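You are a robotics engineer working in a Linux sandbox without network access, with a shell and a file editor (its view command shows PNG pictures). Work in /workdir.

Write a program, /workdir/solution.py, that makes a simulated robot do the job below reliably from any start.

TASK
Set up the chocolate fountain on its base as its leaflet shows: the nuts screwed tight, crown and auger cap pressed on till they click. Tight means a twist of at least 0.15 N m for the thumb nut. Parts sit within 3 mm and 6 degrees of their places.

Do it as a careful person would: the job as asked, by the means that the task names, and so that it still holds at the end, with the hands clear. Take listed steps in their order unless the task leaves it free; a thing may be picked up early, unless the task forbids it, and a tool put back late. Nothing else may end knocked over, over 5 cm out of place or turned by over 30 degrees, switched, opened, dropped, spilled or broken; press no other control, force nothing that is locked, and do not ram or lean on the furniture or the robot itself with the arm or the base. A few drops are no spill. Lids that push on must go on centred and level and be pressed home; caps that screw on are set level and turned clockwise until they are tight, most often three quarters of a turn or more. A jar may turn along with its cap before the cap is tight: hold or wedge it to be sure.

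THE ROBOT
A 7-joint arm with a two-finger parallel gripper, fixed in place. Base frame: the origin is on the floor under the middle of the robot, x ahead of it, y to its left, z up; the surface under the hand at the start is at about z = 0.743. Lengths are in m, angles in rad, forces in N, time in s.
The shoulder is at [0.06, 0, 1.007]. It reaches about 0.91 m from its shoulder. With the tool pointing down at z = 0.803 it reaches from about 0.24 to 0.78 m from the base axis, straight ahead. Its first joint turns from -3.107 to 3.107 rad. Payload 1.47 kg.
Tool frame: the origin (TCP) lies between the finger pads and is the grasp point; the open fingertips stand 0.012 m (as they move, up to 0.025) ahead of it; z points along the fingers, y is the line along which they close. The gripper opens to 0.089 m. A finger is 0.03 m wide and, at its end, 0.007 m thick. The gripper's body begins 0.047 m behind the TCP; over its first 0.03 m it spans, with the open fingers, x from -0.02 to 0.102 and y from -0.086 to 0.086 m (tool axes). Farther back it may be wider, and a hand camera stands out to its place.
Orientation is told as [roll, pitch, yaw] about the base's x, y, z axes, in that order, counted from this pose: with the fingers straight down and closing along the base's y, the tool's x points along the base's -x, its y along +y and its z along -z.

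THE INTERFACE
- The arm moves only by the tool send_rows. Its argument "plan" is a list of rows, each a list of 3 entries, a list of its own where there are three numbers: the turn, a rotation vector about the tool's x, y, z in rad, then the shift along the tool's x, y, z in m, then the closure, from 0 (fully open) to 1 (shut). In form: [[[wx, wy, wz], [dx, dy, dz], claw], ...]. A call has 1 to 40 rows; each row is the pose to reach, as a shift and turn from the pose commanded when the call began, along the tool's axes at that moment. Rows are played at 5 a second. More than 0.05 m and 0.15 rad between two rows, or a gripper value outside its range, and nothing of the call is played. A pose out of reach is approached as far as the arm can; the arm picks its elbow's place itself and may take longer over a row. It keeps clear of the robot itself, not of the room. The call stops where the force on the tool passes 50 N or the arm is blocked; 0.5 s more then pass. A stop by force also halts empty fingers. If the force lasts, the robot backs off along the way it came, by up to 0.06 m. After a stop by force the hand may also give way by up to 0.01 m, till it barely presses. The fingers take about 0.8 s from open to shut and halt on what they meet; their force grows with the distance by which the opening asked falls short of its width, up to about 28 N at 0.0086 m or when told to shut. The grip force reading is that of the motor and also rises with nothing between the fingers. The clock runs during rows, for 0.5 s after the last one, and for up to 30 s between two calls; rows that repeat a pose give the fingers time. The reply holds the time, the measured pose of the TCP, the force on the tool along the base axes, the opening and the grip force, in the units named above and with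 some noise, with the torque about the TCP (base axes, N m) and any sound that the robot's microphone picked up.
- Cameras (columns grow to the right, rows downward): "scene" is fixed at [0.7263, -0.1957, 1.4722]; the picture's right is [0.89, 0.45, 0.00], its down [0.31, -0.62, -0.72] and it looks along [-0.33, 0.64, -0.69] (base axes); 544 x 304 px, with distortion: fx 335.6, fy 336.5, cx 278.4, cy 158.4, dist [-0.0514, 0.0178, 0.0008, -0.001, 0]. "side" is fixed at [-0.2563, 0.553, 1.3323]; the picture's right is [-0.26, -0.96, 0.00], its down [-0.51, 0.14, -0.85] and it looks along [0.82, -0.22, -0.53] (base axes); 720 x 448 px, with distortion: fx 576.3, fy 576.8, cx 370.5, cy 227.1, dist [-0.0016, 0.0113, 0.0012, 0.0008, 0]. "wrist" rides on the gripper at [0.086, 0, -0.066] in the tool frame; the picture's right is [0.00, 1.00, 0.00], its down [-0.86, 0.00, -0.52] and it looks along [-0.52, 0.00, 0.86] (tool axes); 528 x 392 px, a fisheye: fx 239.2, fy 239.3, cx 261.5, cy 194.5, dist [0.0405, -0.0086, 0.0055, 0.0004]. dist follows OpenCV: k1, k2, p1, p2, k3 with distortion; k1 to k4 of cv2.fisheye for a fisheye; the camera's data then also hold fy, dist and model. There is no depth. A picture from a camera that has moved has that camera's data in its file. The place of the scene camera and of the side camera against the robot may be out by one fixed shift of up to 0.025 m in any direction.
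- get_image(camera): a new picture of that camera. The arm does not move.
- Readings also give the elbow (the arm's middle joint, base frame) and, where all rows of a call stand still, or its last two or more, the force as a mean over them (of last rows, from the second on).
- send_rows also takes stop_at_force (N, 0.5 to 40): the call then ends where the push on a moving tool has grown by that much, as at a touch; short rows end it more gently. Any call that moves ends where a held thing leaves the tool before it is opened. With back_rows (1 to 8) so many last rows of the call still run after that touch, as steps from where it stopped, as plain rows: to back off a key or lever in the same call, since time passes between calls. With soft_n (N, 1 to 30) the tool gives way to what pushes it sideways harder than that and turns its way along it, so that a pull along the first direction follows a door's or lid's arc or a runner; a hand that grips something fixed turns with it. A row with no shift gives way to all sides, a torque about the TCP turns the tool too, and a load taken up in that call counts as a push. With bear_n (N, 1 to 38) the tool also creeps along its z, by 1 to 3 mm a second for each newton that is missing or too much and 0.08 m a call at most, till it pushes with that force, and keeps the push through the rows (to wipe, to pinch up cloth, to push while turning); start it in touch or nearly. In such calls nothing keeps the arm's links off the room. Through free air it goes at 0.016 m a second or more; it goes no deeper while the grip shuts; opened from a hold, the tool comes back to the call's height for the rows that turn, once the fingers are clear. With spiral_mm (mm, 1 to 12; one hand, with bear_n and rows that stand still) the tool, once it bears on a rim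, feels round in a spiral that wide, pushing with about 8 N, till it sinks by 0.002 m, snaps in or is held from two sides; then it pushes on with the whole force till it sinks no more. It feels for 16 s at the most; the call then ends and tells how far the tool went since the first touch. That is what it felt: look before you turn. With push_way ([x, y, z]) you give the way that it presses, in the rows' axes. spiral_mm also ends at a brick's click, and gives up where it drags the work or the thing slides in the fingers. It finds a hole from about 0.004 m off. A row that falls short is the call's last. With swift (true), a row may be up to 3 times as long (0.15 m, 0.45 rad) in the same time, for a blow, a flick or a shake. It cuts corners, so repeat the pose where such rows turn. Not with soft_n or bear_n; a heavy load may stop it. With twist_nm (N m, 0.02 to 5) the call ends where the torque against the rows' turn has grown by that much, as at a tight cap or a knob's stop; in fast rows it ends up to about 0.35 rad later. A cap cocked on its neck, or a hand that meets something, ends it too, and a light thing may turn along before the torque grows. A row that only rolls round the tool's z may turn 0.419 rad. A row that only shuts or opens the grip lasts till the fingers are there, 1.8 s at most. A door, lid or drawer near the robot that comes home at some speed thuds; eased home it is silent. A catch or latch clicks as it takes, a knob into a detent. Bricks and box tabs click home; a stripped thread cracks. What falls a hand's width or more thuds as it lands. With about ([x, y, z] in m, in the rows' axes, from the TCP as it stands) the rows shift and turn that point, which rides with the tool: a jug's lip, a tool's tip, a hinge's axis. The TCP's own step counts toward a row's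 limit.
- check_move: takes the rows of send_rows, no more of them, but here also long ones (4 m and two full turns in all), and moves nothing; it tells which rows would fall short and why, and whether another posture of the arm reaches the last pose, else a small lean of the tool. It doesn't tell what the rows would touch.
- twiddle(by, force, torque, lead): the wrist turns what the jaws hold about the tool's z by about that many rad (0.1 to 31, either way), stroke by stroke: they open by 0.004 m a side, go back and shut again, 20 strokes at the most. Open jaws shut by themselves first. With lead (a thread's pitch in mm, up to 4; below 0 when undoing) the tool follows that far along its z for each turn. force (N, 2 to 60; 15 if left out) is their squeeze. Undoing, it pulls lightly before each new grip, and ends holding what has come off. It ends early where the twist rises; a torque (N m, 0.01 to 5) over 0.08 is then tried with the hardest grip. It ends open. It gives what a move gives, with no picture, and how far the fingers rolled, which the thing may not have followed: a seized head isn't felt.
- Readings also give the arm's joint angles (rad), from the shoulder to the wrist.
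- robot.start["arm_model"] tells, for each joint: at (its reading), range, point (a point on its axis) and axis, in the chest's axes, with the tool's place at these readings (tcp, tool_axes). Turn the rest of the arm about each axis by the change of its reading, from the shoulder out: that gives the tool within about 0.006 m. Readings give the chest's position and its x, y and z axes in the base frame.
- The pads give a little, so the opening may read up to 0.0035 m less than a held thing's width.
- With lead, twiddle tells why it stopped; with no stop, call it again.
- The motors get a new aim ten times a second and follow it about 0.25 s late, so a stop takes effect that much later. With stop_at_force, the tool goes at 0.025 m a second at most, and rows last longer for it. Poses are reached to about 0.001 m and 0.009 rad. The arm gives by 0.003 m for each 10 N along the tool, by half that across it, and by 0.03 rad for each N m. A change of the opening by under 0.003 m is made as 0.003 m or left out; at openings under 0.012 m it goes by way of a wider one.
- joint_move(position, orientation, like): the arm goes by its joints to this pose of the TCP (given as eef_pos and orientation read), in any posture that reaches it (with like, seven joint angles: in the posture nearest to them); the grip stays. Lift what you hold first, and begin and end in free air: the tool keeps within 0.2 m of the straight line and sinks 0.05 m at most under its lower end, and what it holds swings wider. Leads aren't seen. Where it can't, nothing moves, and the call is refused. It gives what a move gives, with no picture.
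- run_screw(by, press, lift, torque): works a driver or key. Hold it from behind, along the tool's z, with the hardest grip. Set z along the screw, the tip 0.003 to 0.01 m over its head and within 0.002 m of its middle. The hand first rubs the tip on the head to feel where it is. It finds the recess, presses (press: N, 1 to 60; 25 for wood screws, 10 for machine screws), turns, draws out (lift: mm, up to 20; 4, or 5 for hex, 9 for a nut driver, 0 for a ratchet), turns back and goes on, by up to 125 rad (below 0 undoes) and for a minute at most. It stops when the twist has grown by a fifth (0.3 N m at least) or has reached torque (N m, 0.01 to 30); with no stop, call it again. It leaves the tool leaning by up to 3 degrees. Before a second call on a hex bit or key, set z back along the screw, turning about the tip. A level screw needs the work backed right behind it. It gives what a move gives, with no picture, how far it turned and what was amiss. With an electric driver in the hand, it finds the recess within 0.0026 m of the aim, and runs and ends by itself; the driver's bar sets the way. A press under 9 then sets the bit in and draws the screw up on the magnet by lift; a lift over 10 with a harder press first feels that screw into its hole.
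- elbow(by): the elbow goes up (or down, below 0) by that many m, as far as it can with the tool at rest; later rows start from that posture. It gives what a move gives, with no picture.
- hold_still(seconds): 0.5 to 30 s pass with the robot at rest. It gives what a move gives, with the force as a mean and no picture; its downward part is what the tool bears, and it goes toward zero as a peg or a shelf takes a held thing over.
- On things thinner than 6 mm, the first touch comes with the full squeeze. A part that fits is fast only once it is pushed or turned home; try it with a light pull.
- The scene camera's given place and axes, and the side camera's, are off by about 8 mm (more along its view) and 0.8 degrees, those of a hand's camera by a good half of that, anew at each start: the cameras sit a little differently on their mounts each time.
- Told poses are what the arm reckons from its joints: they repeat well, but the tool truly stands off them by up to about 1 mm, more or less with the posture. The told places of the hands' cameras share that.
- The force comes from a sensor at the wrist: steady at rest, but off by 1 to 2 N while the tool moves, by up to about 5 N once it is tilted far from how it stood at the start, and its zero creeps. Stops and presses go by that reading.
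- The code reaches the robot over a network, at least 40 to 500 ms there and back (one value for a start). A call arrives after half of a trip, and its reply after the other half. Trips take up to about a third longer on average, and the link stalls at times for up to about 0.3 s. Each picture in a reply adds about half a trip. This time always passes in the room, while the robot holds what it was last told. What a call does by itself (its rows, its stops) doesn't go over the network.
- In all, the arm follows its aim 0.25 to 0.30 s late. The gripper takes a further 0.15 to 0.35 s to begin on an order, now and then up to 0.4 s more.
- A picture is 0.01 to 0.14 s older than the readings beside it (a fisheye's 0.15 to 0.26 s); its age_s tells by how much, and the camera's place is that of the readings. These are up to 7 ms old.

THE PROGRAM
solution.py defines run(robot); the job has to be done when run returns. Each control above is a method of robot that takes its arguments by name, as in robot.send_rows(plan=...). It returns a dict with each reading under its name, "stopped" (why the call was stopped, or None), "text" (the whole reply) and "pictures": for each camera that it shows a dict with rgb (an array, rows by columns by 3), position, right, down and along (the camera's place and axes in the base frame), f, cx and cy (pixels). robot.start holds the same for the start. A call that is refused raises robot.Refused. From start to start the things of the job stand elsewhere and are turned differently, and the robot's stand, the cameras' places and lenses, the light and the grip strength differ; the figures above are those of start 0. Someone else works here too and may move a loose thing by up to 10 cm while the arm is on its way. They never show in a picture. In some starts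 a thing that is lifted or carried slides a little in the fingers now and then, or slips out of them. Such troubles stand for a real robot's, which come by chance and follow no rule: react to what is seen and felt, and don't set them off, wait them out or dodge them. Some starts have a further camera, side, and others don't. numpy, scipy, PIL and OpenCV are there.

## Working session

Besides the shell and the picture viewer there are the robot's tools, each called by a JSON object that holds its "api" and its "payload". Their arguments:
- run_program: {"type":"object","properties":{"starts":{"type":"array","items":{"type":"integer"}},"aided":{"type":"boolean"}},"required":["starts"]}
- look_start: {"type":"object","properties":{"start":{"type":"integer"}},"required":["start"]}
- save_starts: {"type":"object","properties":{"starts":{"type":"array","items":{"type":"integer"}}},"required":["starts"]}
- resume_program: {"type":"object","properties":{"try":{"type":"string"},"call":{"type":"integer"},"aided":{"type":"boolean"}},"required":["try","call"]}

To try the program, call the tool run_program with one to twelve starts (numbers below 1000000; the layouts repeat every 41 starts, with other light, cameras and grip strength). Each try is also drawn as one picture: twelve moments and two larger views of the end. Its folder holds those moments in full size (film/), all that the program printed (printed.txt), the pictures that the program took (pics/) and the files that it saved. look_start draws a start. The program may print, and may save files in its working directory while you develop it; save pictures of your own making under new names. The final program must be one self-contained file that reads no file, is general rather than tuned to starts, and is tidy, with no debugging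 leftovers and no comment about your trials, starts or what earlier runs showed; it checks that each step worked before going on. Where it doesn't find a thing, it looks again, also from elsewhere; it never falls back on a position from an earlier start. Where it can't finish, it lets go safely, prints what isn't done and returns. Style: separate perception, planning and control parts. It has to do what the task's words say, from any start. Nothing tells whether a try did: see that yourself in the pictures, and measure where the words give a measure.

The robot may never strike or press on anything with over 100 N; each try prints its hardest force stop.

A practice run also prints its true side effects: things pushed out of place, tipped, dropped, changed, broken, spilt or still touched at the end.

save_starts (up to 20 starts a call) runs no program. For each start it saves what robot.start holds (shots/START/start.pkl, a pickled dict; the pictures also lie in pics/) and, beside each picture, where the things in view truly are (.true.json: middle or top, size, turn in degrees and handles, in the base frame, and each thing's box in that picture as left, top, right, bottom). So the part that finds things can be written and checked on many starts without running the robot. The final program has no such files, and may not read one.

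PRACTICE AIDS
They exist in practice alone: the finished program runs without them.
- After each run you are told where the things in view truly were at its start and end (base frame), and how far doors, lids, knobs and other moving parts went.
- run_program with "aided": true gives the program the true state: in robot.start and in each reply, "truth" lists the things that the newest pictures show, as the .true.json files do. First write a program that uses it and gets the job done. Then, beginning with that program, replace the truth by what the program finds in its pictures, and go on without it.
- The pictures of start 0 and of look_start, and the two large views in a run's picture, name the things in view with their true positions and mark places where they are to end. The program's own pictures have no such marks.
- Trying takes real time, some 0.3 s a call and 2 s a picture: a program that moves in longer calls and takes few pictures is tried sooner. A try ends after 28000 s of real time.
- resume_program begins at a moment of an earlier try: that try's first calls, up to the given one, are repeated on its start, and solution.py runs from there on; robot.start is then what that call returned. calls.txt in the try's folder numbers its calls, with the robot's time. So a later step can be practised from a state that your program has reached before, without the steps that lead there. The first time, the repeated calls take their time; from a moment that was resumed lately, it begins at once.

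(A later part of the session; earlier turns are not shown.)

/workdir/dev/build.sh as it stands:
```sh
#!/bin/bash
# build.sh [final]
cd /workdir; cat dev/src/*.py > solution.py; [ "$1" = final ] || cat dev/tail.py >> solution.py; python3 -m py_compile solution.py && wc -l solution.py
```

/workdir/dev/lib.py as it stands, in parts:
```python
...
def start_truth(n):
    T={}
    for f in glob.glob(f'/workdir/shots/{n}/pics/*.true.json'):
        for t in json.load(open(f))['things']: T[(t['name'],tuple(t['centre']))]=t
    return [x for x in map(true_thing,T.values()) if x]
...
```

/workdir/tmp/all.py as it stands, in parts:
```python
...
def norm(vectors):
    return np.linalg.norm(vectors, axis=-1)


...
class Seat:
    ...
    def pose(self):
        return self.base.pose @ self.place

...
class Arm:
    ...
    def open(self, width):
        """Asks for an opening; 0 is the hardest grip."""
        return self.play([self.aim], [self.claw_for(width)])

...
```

{"api": "run_program", "payload": {"starts": [68,70,42,45,49,52,56,60,63,64,48,57], "aided": true}}

```text
start 68: the program ran to its end; ended at 33 s after 20 calls; force stops 0; side effects: none; picture: runs/029_start68/film.png
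truly, at the start (base frame, m): fountain base middle [0.472, 0.39, 0.791], turned -46.0 degrees; shaft seal middle [0.333, 0.182, 0.748], turned 143.0 degrees; fountain auger middle [0.309, 0.426, 0.824], turned -45.0 degrees; fountain tower middle [0.397, 0.56, 0.822], turned -55.0 degrees; crumb screen middle [0.167, 0.387, 0.755], turned -136.0 degrees; largest tier middle [0.658, 0.284, 0.756], turned 15.0 degrees; large tier middle [0.492, 0.078, 0.756], turned -45.0 degrees; small tier middle [0.531, 0.196, 0.756], turned -52.0 degrees; smallest tier middle [0.4, 0.222, 0.756], turned -49.0 degrees; thumb nut middle [0.209, 0.265, 0.751], turned -72.0 degrees; thumb nut middle [0.433, 0.142, 0.751], turned 110.0 degrees; thumb nut middle [0.276, 0.213, 0.751], turned -159.0 degrees; fountain crown middle [0.321, 0.288, 0.754], turned -7.0 degrees; auger cap middle [0.362, 0.117, 0.757], turned -13.0 degrees; lantern cell middle [0.578, -0.013, 0.774], turned -45.0 degrees; lantern cell middle [0.626, 0.035, 0.774], turned -45.0 degrees
truly, at the end (base frame, m): fountain base middle [0.472, 0.39, 0.791], turned -46.0 degrees; shaft seal middle [0.333, 0.182, 0.748], turned 143.0 degrees; fountain auger middle [0.309, 0.426, 0.824], turned -45.0 degrees; fountain tower middle [0.397, 0.56, 0.822], turned -55.0 degrees; crumb screen middle [0.167, 0.387, 0.755], turned -136.0 degrees; largest tier middle [0.658, 0.284, 0.756], turned 15.0 degrees; large tier middle [0.492, 0.078, 0.756], turned -45.0 degrees; small tier middle [0.531, 0.196, 0.756], turned -52.0 degrees; smallest tier middle [0.4, 0.222, 0.756], turned -49.0 degrees; thumb nut middle [0.209, 0.265, 0.751], turned -72.0 degrees; thumb nut middle [0.433, 0.142, 0.751], turned 110.0 degrees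; thumb nut middle [0.276, 0.213, 0.751], turned -159.0 degrees; fountain crown middle [0.321, 0.288, 0.754], turned -7.0 degrees; auger cap middle [0.362, 0.117, 0.757], turned -13.0 degrees; chocolate fountain leaflet middle [0.744, 0.489, 0.873], turned -46.0 degrees
views 6 missing []

start 70: the program ran to its end; ended at 29 s after 18 calls; force stops 0; side effects: none; picture: runs/029_start70/film.png
truly, at the start (base frame, m): fountain base middle [0.606, 0.384, 0.791], turned -45.0 degrees; shaft seal middle [0.434, 0.329, 0.748], turned 27.0 degrees; fountain auger middle [0.451, 0.426, 0.824], turned -45.0 degrees; fountain tower middle [0.535, 0.563, 0.822], turned 74.0 degrees; crumb screen middle [0.327, 0.406, 0.755], turned -47.0 degrees; largest tier middle [0.793, 0.302, 0.756], turned -166.0 degrees; large tier middle [0.634, 0.078, 0.756], turned -45.0 degrees; small tier middle [0.713, 0.178, 0.756], turned -41.0 degrees; smallest tier middle [0.547, 0.232, 0.756], turned -45.0 degrees; thumb nut middle [0.51, 0.158, 0.751], turned -71.0 degrees; thumb nut middle [0.481, 0.309, 0.751], turned 40.0 degrees; thumb nut middle [0.4, 0.218, 0.751], turned 31.0 degrees; fountain crown middle [0.373, 0.544, 0.754], turned 39.0 degrees; auger cap middle [0.558, 0.134, 0.757], turned 113.0 degrees
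truly, at the end (base frame, m): fountain base middle [0.606, 0.384, 0.791], turned -45.0 degrees; shaft seal middle [0.434, 0.329, 0.748], turned 27.0 degrees; fountain auger middle [0.451, 0.426, 0.824], turned -45.0 degrees; fountain tower middle [0.535, 0.563, 0.822], turned 74.0 degrees; crumb screen middle [0.327, 0.406, 0.755], turned -47.0 degrees; largest tier middle [0.793, 0.302, 0.756], turned -166.0 degrees; large tier middle [0.634, 0.078, 0.756], turned -45.0 degrees; small tier middle [0.713, 0.178, 0.756], turned -41.0 degrees; smallest tier middle [0.547, 0.232, 0.756], turned -45.0 degrees; thumb nut middle [0.51, 0.158, 0.751], turned -71.0 degrees; thumb nut middle [0.481, 0.309, 0.751], turned 40.0 degrees; thumb nut middle [0.4, 0.218, 0.751], turned 31.0 degrees; fountain crown middle [0.373, 0.544, 0.754], turned 39.0 degrees; auger cap middle [0.558, 0.134, 0.757], turned 113.0 degrees; chocolate fountain leaflet middle [0.79, 0.622, 0.873], turned -43.0 degrees
views 6 missing []

start 42: the program ran to its end; ended at 30 s after 18 calls; force stops 0; side effects: none; picture: runs/029_start42/film.png
truly, at the start (base frame, m): fountain base middle [0.61, 0.391, 0.791], turned -47.0 degrees; shaft seal middle [0.441, 0.636, 0.748], turned -51.0 degrees; fountain auger middle [0.451, 0.426, 0.824], turned -45.0 degrees; fountain tower middle [0.543, 0.601, 0.822], turned -141.0 degrees; crumb screen middle [0.319, 0.402, 0.755], turned -45.0 degrees; largest tier middle [0.784, 0.239, 0.756], turned -45.0 degrees; large tier middle [0.634, 0.078, 0.756], turned -45.0 degrees; small tier middle [0.655, 0.204, 0.756], turned -45.0 degrees; smallest tier middle [0.552, 0.236, 0.756], turned -49.0 degrees; thumb nut middle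 [0.499, 0.479, 0.751], turned 37.0 degrees; thumb nut middle [0.459, 0.25, 0.751], turned -1.0 degrees; thumb nut middle [0.594, 0.159, 0.751], turned -149.0 degrees; fountain crown middle [0.438, 0.316, 0.754], turned 47.0 degrees; auger cap middle [0.547, 0.119, 0.757], turned -28.0 degrees
truly, at the end (base frame, m): fountain base middle [0.61, 0.391, 0.791], turned -47.0 degrees; shaft seal middle [0.441, 0.636, 0.748], turned -51.0 degrees; fountain auger middle [0.451, 0.426, 0.824], turned -45.0 degrees; fountain tower middle [0.543, 0.601, 0.822], turned -141.0 degrees; crumb screen middle [0.319, 0.402, 0.755], turned -45.0 degrees; largest tier middle [0.784, 0.239, 0.756], turned -45.0 degrees; large tier middle [0.634, 0.078, 0.756], turned -45.0 degrees; small tier middle [0.655, 0.204, 0.756], turned -45.0 degrees; smallest tier middle [0.552, 0.236, 0.756], turned -49.0 degrees; thumb nut middle [0.499, 0.479, 0.751], turned 37.0 degrees; thumb nut middle [0.459, 0.25, 0.751], turned -1.0 degrees; thumb nut middle [0.594, 0.159, 0.751], turned -149.0 degrees; fountain crown middle [0.438, 0.316, 0.754], turned 47.0 degrees; auger cap middle [0.547, 0.119, 0.757], turned -28.0 degrees; chocolate fountain leaflet middle [0.798, 0.612, 0.873], turned -45.0 degrees
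views 6 missing []

start 45: the program ran to its end; ended at 40 s after 22 calls; force stops 0; side effects: none; picture: runs/029_start45/film.png
truly, at the start (base frame, m): fountain base middle [0.55, -0.107, 0.791], turned -90.0 degrees; shaft seal middle [0.505, 0.126, 0.748], turned -178.0 degrees; fountain auger middle [0.47, 0.033, 0.824], turned -90.0 degrees; fountain tower middle [0.644, 0.137, 0.821], turned -75.0 degrees; crumb screen middle [0.365, 0.111, 0.755], turned -90.0 degrees; largest tier middle [0.573, -0.335, 0.756], turned -90.0 degrees; large tier middle [0.318, -0.324, 0.756], turned 94.0 degrees; small tier middle [0.448, -0.298, 0.756], turned -93.0 degrees; smallest tier middle [0.378, -0.193, 0.756], turned -99.0 degrees; thumb nut middle [0.544, 0.074, 0.751], turned 97.0 degrees; thumb nut middle [0.306, -0.206, 0.751], turned 32.0 degrees; thumb nut middle [0.412, -0.097, 0.751], turned -77.0 degrees; fountain crown middle [0.404, -0.009, 0.754], turned -67.0 degrees; auger cap middle [0.342, -0.087, 0.757], turned 64.0 degrees
truly, at the end (base frame, m): fountain base middle [0.55, -0.107, 0.791], turned -90.0 degrees; shaft seal middle [0.505, 0.126, 0.748], turned -178.0 degrees; fountain auger middle [0.47, 0.033, 0.824], turned -90.0 degrees; fountain tower middle [0.644, 0.137, 0.821], turned -75.0 degrees; crumb screen middle [0.365, 0.111, 0.755], turned -90.0 degrees; largest tier middle [0.573, -0.335, 0.756], turned -90.0 degrees; large tier middle [0.318, -0.324, 0.756], turned 94.0 degrees; small tier middle [0.448, -0.298, 0.756], turned -93.0 degrees; smallest tier middle [0.378, -0.193, 0.756], turned -99.0 degrees; thumb nut middle [0.544, 0.074, 0.751], turned 97.0 degrees; thumb nut middle [0.306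, -0.206, 0.751], turned 32.0 degrees; thumb nut middle [0.412, -0.097, 0.751], turned -77.0 degrees; fountain crown middle [0.404, -0.009, 0.754], turned -67.0 degrees; auger cap middle [0.342, -0.087, 0.757], turned 64.0 degrees
views 6 missing []

start 49: the program ran to its end; ended at 43 s after 25 calls; force stops 0; side effects: none; picture: runs/029_start49/film.png
truly, at the start (base frame, m): fountain base middle [0.55, -0.157, 0.791], turned -90.0 degrees; shaft seal middle [0.458, 0.066, 0.748], turned -132.0 degrees; fountain auger middle [0.47, -0.017, 0.824], turned -90.0 degrees; fountain tower middle [0.568, 0.021, 0.822], turned -143.0 degrees; crumb screen middle [0.335, 0.07, 0.755], turned 169.0 degrees; largest tier middle [0.573, -0.385, 0.756], turned -90.0 degrees; large tier middle [0.353, -0.393, 0.756], turned -90.0 degrees; small tier middle [0.457, -0.319, 0.756], turned -90.0 degrees; smallest tier middle [0.39, -0.207, 0.756], turned -71.0 degrees; thumb nut middle [0.473, -0.397, 0.751], turned -117.0 degrees; thumb nut middle [0.319, -0.201, 0.751], turned -96.0 degrees; thumb nut middle [0.278, -0.26, 0.75], turned 125.0 degrees; fountain crown middle [0.299, -0.071, 0.754], turned -78.0 degrees; auger cap middle [0.403, -0.056, 0.757], turned 110.0 degrees
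truly, at the end (base frame, m): fountain base middle [0.55, -0.157, 0.791], turned -90.0 degrees; shaft seal middle [0.458, 0.066, 0.748], turned -132.0 degrees; fountain auger middle [0.47, -0.017, 0.824], turned -90.0 degrees; fountain tower middle [0.568, 0.021, 0.822], turned -143.0 degrees; crumb screen middle [0.335, 0.07, 0.755], turned 169.0 degrees; largest tier middle [0.573, -0.385, 0.756], turned -90.0 degrees; large tier middle [0.353, -0.393, 0.756], turned -90.0 degrees; small tier middle [0.457, -0.319, 0.756], turned -90.0 degrees; smallest tier middle [0.39, -0.207, 0.756], turned -71.0 degrees; thumb nut middle [0.473, -0.397, 0.751], turned -117.0 degrees; thumb nut middle [0.319, -0.201, 0.751], turned -96.0 degrees; thumb nut middle [0.278, -0.26, 0.75], turned 125.0 degrees; fountain crown middle [0.299, -0.071, 0.754], turned -78.0 degrees; auger cap middle [0.403, -0.056, 0.757], turned 110.0 degrees; chocolate fountain leaflet middle [0.809, -0.122, 0.873], turned -84.0 degrees
views 6 missing []

start 52: the program ran to its end; ended at 31 s after 19 calls; force stops 0; side effects: none; picture: runs/029_start52/film.png
truly, at the start (base frame, m): fountain base middle [0.677, 0.313, 0.791], turned -45.0 degrees; shaft seal middle [0.404, 0.471, 0.746], turned 102.0 degrees; fountain auger middle [0.521, 0.356, 0.824], turned -45.0 degrees; fountain tower middle [0.564, 0.508, 0.822], turned -112.0 degrees; crumb screen middle [0.402, 0.327, 0.755], turned -45.0 degrees; largest tier middle [0.845, 0.218, 0.756], turned 40.0 degrees; large tier middle [0.704, -0.027, 0.756], turned 50.0 degrees; small tier middle [0.746, 0.133, 0.756], turned -43.0 degrees; smallest tier middle [0.622, 0.159, 0.756], turned -49.0 degrees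; thumb nut middle [0.561, 0.375, 0.751], turned 56.0 degrees; thumb nut middle [0.656, 0.074, 0.751], turned -161.0 degrees; thumb nut middle [0.611, 0.05, 0.751], turned -84.0 degrees; fountain crown middle [0.515, 0.206, 0.754], turned -58.0 degrees; auger cap middle [0.806, 0.075, 0.757], turned -21.0 degrees
truly, at the end (base frame, m): fountain base middle [0.677, 0.313, 0.791], turned -45.0 degrees; shaft seal middle [0.404, 0.471, 0.746], turned 102.0 degrees; fountain auger middle [0.521, 0.356, 0.824], turned -45.0 degrees; fountain tower middle [0.564, 0.508, 0.822], turned -112.0 degrees; crumb screen middle [0.402, 0.327, 0.755], turned -45.0 degrees; largest tier middle [0.845, 0.218, 0.756], turned 40.0 degrees; large tier middle [0.704, -0.027, 0.756], turned 50.0 degrees; small tier middle [0.746, 0.133, 0.756], turned -43.0 degrees; smallest tier middle [0.622, 0.159, 0.756], turned -49.0 degrees; thumb nut middle [0.561, 0.375, 0.751], turned 56.0 degrees; thumb nut middle [0.656, 0.074, 0.751], turned -161.0 degrees; thumb nut middle [0.611, 0.05, 0.751], turned -84.0 degrees; fountain crown middle [0.515, 0.206, 0.754], turned -58.0 degrees; auger cap middle [0.806, 0.075, 0.757], turned -21.0 degrees
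views 6 missing []

start 56: the program ran to its end; ended at 33 s after 20 calls; force stops 0; side effects: none; picture: runs/029_start56/film.png
truly, at the start (base frame, m): fountain base middle [0.569, 0.361, 0.791], turned -47.0 degrees; shaft seal middle [0.362, 0.171, 0.747], turned -83.0 degrees; fountain auger middle [0.415, 0.391, 0.824], turned -45.0 degrees; fountain tower middle [0.439, 0.503, 0.822], turned 65.0 degrees; crumb screen middle [0.289, 0.367, 0.755], turned -41.0 degrees; largest tier middle [0.722, 0.253, 0.756], turned -36.0 degrees; large tier middle [0.598, 0.042, 0.756], turned -45.0 degrees; small tier middle [0.619, 0.168, 0.756], turned -45.0 degrees; smallest tier middle [0.499, 0.195, 0.756], turned -45.0 degrees; thumb nut middle [0.418, 0.216, 0.751], turned -52.0 degrees; thumb nut middle [0.545, 0.136, 0.751], turned 59.0 degrees; thumb nut middle [0.475, 0.123, 0.751], turned -35.0 degrees; fountain crown middle [0.449, 0.274, 0.754], turned -57.0 degrees; auger cap middle [0.505, 0.091, 0.757], turned -51.0 degrees
truly, at the end (base frame, m): fountain base middle [0.569, 0.361, 0.791], turned -47.0 degrees; shaft seal middle [0.362, 0.171, 0.747], turned -83.0 degrees; fountain auger middle [0.415, 0.391, 0.824], turned -45.0 degrees; fountain tower middle [0.439, 0.503, 0.822], turned 65.0 degrees; crumb screen middle [0.289, 0.367, 0.755], turned -41.0 degrees; largest tier middle [0.722, 0.253, 0.756], turned -36.0 degrees; large tier middle [0.598, 0.042, 0.756], turned -45.0 degrees; small tier middle [0.619, 0.168, 0.756], turned -45.0 degrees; smallest tier middle [0.499, 0.195, 0.756], turned -45.0 degrees; thumb nut middle [0.418, 0.216, 0.751], turned -52.0 degrees; thumb nut middle [0.545, 0.136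, 0.751], turned 59.0 degrees; thumb nut middle [0.475, 0.123, 0.751], turned -35.0 degrees; fountain crown middle [0.449, 0.274, 0.754], turned -57.0 degrees; auger cap middle [0.505, 0.091, 0.757], turned -51.0 degrees; chocolate fountain leaflet middle [0.82, 0.472, 0.873], turned -48.0 degrees
views 6 missing []

start 60: the program ran to its end; ended at 36 s after 21 calls; force stops 0; side effects: none; picture: runs/029_start60/film.png
truly, at the start (base frame, m): fountain base middle [0.616, -0.259, 0.791], turned -92.0 degrees; shaft seal middle [0.464, -0.22, 0.748], turned -64.0 degrees; fountain auger middle [0.47, -0.117, 0.824], turned -90.0 degrees; fountain tower middle [0.58, -0.082, 0.822], turned 23.0 degrees; crumb screen middle [0.364, -0.049, 0.755], turned -88.0 degrees; largest tier middle [0.573, -0.485, 0.756], turned -90.0 degrees; large tier middle [0.353, -0.493, 0.756], turned -90.0 degrees; small tier middle [0.457, -0.419, 0.756], turned -90.0 degrees; smallest tier middle [0.439, -0.317, 0.756], turned -87.0 degrees; thumb nut middle [0.339, -0.265, 0.751], turned -170.0 degrees; thumb nut middle [0.288, -0.242, 0.751], turned 7.0 degrees; thumb nut middle [0.612, -0.389, 0.751], turned -31.0 degrees; fountain crown middle [0.348, -0.18, 0.754], turned 94.0 degrees; auger cap middle [0.347, -0.402, 0.757], turned -139.0 degrees; lantern cell middle [0.35, -0.618, 0.774], turned -90.0 degrees; lantern cell middle [0.418, -0.618, 0.774], turned -90.0 degrees
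truly, at the end (base frame, m): fountain base middle [0.616, -0.259, 0.791], turned -92.0 degrees; shaft seal middle [0.464, -0.22, 0.748], turned -64.0 degrees; fountain auger middle [0.47, -0.117, 0.824], turned -90.0 degrees; fountain tower middle [0.58, -0.082, 0.822], turned 23.0 degrees; crumb screen middle [0.364, -0.049, 0.755], turned -88.0 degrees; largest tier middle [0.573, -0.485, 0.756], turned -90.0 degrees; large tier middle [0.353, -0.493, 0.756], turned -90.0 degrees; small tier middle [0.457, -0.419, 0.756], turned -90.0 degrees; smallest tier middle [0.439, -0.317, 0.756], turned -87.0 degrees; thumb nut middle [0.339, -0.265, 0.751], turned -170.0 degrees; thumb nut middle [0.288, -0.242, 0.751], turned 7.0 degrees; thumb nut middle [0.612, -0.389, 0.751], turned -31.0 degrees; fountain crown middle [0.348, -0.18, 0.754], turned 94.0 degrees; auger cap middle [0.347, -0.402, 0.757], turned -139.0 degrees; chocolate fountain leaflet middle [0.847, -0.282, 0.873], turned -88.0 degrees
views 6 missing []

start 63: the program ran to its end; ended at 33 s after 20 calls; force stops 0; side effects: none; picture: runs/029_start63/film.png
truly, at the start (base frame, m): fountain base middle [0.563, 0.289, 0.791], turned -47.0 degrees; shaft seal middle [0.481, 0.392, 0.748], turned 75.0 degrees; fountain auger middle [0.415, 0.32, 0.824], turned -45.0 degrees; fountain tower middle [0.429, 0.459, 0.822], turned -45.0 degrees; crumb screen middle [0.309, 0.266, 0.755], turned 48.0 degrees; largest tier middle [0.748, 0.133, 0.756], turned -45.0 degrees; large tier middle [0.598, -0.028, 0.756], turned -45.0 degrees; small tier middle [0.619, 0.097, 0.756], turned -45.0 degrees; smallest tier middle [0.491, 0.128, 0.756], turned -142.0 degrees;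 thumb nut middle [0.376, 0.142, 0.751], turned 44.0 degrees; thumb nut middle [0.418, 0.043, 0.748], turned -145.0 degrees; thumb nut middle [0.656, 0.183, 0.751], turned 144.0 degrees; fountain crown middle [0.417, 0.181, 0.754], turned 53.0 degrees; auger cap middle [0.718, 0.228, 0.757], turned 41.0 degrees
truly, at the end (base frame, m): fountain base middle [0.563, 0.289, 0.791], turned -47.0 degrees; shaft seal middle [0.481, 0.392, 0.748], turned 75.0 degrees; fountain auger middle [0.415, 0.32, 0.824], turned -45.0 degrees; fountain tower middle [0.429, 0.459, 0.822], turned -45.0 degrees; crumb screen middle [0.309, 0.266, 0.755], turned 48.0 degrees; largest tier middle [0.748, 0.133, 0.756], turned -45.0 degrees; large tier middle [0.598, -0.028, 0.756], turned -45.0 degrees; small tier middle [0.619, 0.097, 0.756], turned -45.0 degrees; smallest tier middle [0.491, 0.128, 0.756], turned -142.0 degrees; thumb nut middle [0.376, 0.142, 0.751], turned 44.0 degrees; thumb nut middle [0.418, 0.043, 0.748], turned -145.0 degrees; thumb nut middle [0.656, 0.183, 0.751], turned 144.0 degrees; fountain crown middle [0.417, 0.181, 0.754], turned 53.0 degrees; auger cap middle [0.718, 0.228, 0.757], turned 41.0 degrees; chocolate fountain leaflet middle [0.772, 0.472, 0.873], turned -35.0 degrees
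views 6 missing []

start 64: the program ran to its end; ended at 39 s after 19 calls; force stops 0; side effects: none; picture: runs/029_start64/film.png
truly, at the start (base frame, m): fountain base middle [0.571, 0.419, 0.791], turned -45.0 degrees; shaft seal middle [0.445, 0.35, 0.748], turned -158.0 degrees; fountain auger middle [0.415, 0.462, 0.824], turned -45.0 degrees; fountain tower middle [0.467, 0.585, 0.822], turned -89.0 degrees; crumb screen middle [0.286, 0.443, 0.755], turned -45.0 degrees; largest tier middle [0.775, 0.33, 0.756], turned -23.0 degrees; large tier middle [0.573, 0.076, 0.756], turned -113.0 degrees; small tier middle [0.663, 0.215, 0.756], turned -87.0 degrees; smallest tier middle [0.511, 0.251, 0.756], turned -33.0 degrees; thumb nut middle [0.47, 0.134, 0.749], turned -97.0 degrees; thumb nut middle [0.403, 0.286, 0.751], turned 3.0 degrees; thumb nut middle [0.423, 0.18, 0.749], turned -105.0 degrees; fountain crown middle [0.354, 0.339, 0.754], turned -82.0 degrees; auger cap middle [0.406, 0.39, 0.757], turned 137.0 degrees
truly, at the end (base frame, m): fountain base middle [0.571, 0.419, 0.791], turned -45.0 degrees; shaft seal middle [0.445, 0.35, 0.748], turned -158.0 degrees; fountain auger middle [0.415, 0.462, 0.824], turned -45.0 degrees; fountain tower middle [0.467, 0.585, 0.822], turned -89.0 degrees; crumb screen middle [0.286, 0.443, 0.755], turned -45.0 degrees; largest tier middle [0.775, 0.33, 0.756], turned -23.0 degrees; large tier middle [0.573, 0.076, 0.756], turned -113.0 degrees; small tier middle [0.663, 0.215, 0.756], turned -87.0 degrees; smallest tier middle [0.511, 0.251, 0.756], turned -33.0 degrees; thumb nut middle [0.47, 0.134, 0.749], turned -97.0 degrees; thumb nut middle [0.403, 0.286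, 0.751], turned 3.0 degrees; thumb nut middle [0.423, 0.18, 0.749], turned -105.0 degrees; fountain crown middle [0.354, 0.339, 0.754], turned -82.0 degrees; auger cap middle [0.406, 0.39, 0.757], turned 137.0 degrees; chocolate fountain leaflet middle [0.726, 0.679, 0.873], turned -47.0 degrees
views 6 missing []

start 48: the program ran to its end; ended at 43 s after 22 calls; force stops 0; side effects: none; picture: runs/029_start48/film.png
truly, at the start (base frame, m): fountain base middle [0.55, -0.107, 0.791], turned -90.0 degrees; shaft seal middle [0.327, -0.094, 0.748], turned -83.0 degrees; fountain auger middle [0.47, 0.033, 0.824], turned -90.0 degrees; fountain tower middle [0.627, 0.07, 0.822], turned -101.0 degrees; crumb screen middle [0.354, 0.107, 0.755], turned -89.0 degrees; largest tier middle [0.638, -0.314, 0.756], turned -7.0 degrees; large tier middle [0.353, -0.343, 0.756], turned -90.0 degrees; small tier middle [0.488, -0.281, 0.756], turned -160.0 degrees; smallest tier middle [0.356, -0.191, 0.756], turned 10.0 degrees; thumb nut middle [0.427, -0.193, 0.751], turned 62.0 degrees; thumb nut middle [0.468, -0.367, 0.751], turned -59.0 degrees; thumb nut middle [0.462, 0.092, 0.751], turned -126.0 degrees; fountain crown middle [0.394, -0.082, 0.754], turned -83.0 degrees; auger cap middle [0.286, -0.258, 0.757], turned -96.0 degrees; lantern cell middle [0.418, -0.468, 0.774], turned -90.0 degrees; lantern cell middle [0.35, -0.468, 0.774], turned -90.0 degrees
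truly, at the end (base frame, m): fountain base middle [0.55, -0.107, 0.791], turned -90.0 degrees; shaft seal middle [0.327, -0.094, 0.748], turned -83.0 degrees; fountain auger middle [0.47, 0.033, 0.824], turned -90.0 degrees; fountain tower middle [0.627, 0.07, 0.822], turned -101.0 degrees; crumb screen middle [0.354, 0.107, 0.755], turned -89.0 degrees; largest tier middle [0.638, -0.314, 0.756], turned -7.0 degrees; large tier middle [0.353, -0.343, 0.756], turned -90.0 degrees; small tier middle [0.488, -0.281, 0.756], turned -160.0 degrees; smallest tier middle [0.356, -0.191, 0.756], turned 10.0 degrees; thumb nut middle [0.427, -0.193, 0.751], turned 62.0 degrees; thumb nut middle [0.468, -0.367, 0.751], turned -59.0 degrees; thumb nut middle [0.462, 0.092, 0.751], turned -126.0 degrees; fountain crown middle [0.394, -0.082, 0.754], turned -83.0 degrees; auger cap middle [0.286, -0.258, 0.757], turned -96.0 degrees; chocolate fountain leaflet middle [0.861, -0.112, 0.873], turned -90.0 degrees
views 6 missing []

start 57: the program ran to its end; ended at 36 s after 20 calls; force stops 0; side effects: none; picture: runs/029_start57/film.png
truly, at the start (base frame, m): fountain base middle [0.645, 0.35, 0.791], turned -43.0 degrees; shaft seal middle [0.457, 0.23, 0.748], turned 134.0 degrees; fountain auger middle [0.486, 0.391, 0.824], turned -45.0 degrees; fountain tower middle [0.503, 0.49, 0.822], turned -41.0 degrees; crumb screen middle [0.354, 0.368, 0.755], turned -42.0 degrees; largest tier middle [0.819, 0.203, 0.756], turned -45.0 degrees; large tier middle [0.669, 0.042, 0.756], turned -45.0 degrees; small tier middle [0.69, 0.168, 0.756], turned -45.0 degrees; smallest tier middle [0.583, 0.196, 0.756], turned -45.0 degrees; thumb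 nut middle [0.552, 0.051, 0.749], turned -79.0 degrees; thumb nut middle [0.725, 0.249, 0.751], turned -123.0 degrees; thumb nut middle [0.409, 0.261, 0.751], turned 135.0 degrees; fountain crown middle [0.485, 0.29, 0.754], turned 65.0 degrees; auger cap middle [0.743, 0.097, 0.757], turned -4.0 degrees
truly, at the end (base frame, m): fountain base middle [0.645, 0.35, 0.791], turned -43.0 degrees; shaft seal middle [0.457, 0.23, 0.748], turned 134.0 degrees; fountain auger middle [0.486, 0.391, 0.824], turned -45.0 degrees; fountain tower middle [0.503, 0.49, 0.822], turned -41.0 degrees; crumb screen middle [0.354, 0.368, 0.755], turned -42.0 degrees; largest tier middle [0.819, 0.203, 0.756], turned -45.0 degrees; large tier middle [0.669, 0.042, 0.756], turned -45.0 degrees; small tier middle [0.69, 0.168, 0.756], turned -45.0 degrees; smallest tier middle [0.583, 0.196, 0.756], turned -45.0 degrees; thumb nut middle [0.552, 0.051, 0.749], turned -79.0 degrees; thumb nut middle [0.725, 0.249, 0.751], turned -123.0 degrees; thumb nut middle [0.409, 0.261, 0.751], turned 135.0 degrees; fountain crown middle [0.485, 0.29, 0.754], turned 65.0 degrees; auger cap middle [0.743, 0.097, 0.757], turned -4.0 degrees; chocolate fountain leaflet middle [0.784, 0.582, 0.873], turned -36.0 degrees
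views 6 missing []
```

```bash
cd /workdir; cat > dev/t60.py <<'E'
exec(open('/workdir/dev/lib.py').read())
import re
sh={}
for f in sorted(glob.glob(f'/workdir/runs/{sys.argv[1]}_start*/log.txt')):
    run=f.split('/')[3]; n=int(run.split('start')[1])%41
    l=next(l for l in open(f) if '< survey' in l)
    T=start_truth(n); out=[]
    for m in re.finditer(r'<([a-z ]+) \[([^]]*)\] t([\d.]+)(?: y([-\d.]+))? s([\d.]+)>',l):
        p=np.array(m[2].split(),float); c=[t for t in T if t.shape.name==m[1]]
        sh.setdefault(m[1],[]).append(float(m[5]))
        if not c: continue
        t=min(c,key=lambda t:norm(t.pose.p*1e3-p)); e=p-t.pose.p*1e3
        if norm(e)>3 or abs(float(m[3])-t.tilt)>10: out.append(f"{m[1]} e{np.round(e,1).tolist()} t{m[3]}/{t.tilt:.0f}")
    if out: print(run,'; '.join(out)[:250])
for k,v in sh.items(): print(k,np.sort(v)[:4],np.median(v))
E
python3 dev/t60.py '02[6789]' | head -60
```

```text
Traceback (most recent call last):
  File "/workdir/dev/t60.py", line 9, in <module>
    p=np.array(m[2].split(),float); c=[t for t in T if t.shape.name==m[1]]
ValueError: could not convert string to float: '<base'
```

```bash
cd /workdir; sed -i 's/<(\[a-z \]+) /<([a-z][a-z ]+) /' dev/t60.py; python3 dev/t60.py '02[6789]' | head -60
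```

```text
026_start1 tower e[-3.3, -1.5, 0.2] t2.1/2
026_start20 tower e[-3.6, -0.3, 0.3] t2.6/3; thumb nut e[-3.6, -0.9, -0.2] t20.7/51
026_start3 thumb nut e[2.7, 0.1, 2.2] t13.0/14
026_start4 tower e[-4.2, -0.7, 0.4] t2.6/3
027_start20 tower e[-3.9, -0.4, 0.3] t2.6/3; thumb nut e[6.5, 0.1, 4.0] t52.4/51
028_start26 tower e[-4.5, -1.0, 0.6] t2.5/3
029_start42 tower e[-3.6, -1.8, -0.4] t2.3/2
base [0.4  0.47 0.48 0.5 ] 0.6
tower [0.41 0.51 0.52 0.52] 0.615
crumb screen [0.5  0.52 0.53 0.53] 0.65
crown [0.5  0.57 0.59 0.6 ] 0.72
smallest tier [0.64 0.65 0.65 0.66] 0.77
largest tier [0.54 0.6  0.62 0.63] 0.765
small tier [0.57 0.6  0.6  0.61] 0.735
large tier [0.54 0.55 0.55 0.56] 0.67
auger [0.4  0.46 0.47 0.47] 0.56
auger cap [0.65 0.66 0.69 0.7 ] 0.76
thumb nut [0.49 0.53 0.54 0.55] 0.74
shaft seal [0.68 0.68 0.69 0.7 ] 0.81
```

```bash
cd /workdir; dev/build.sh; rm -rf dev/src_030; cp -r dev/src dev/src_030
```

```text
2484 solution.py
```

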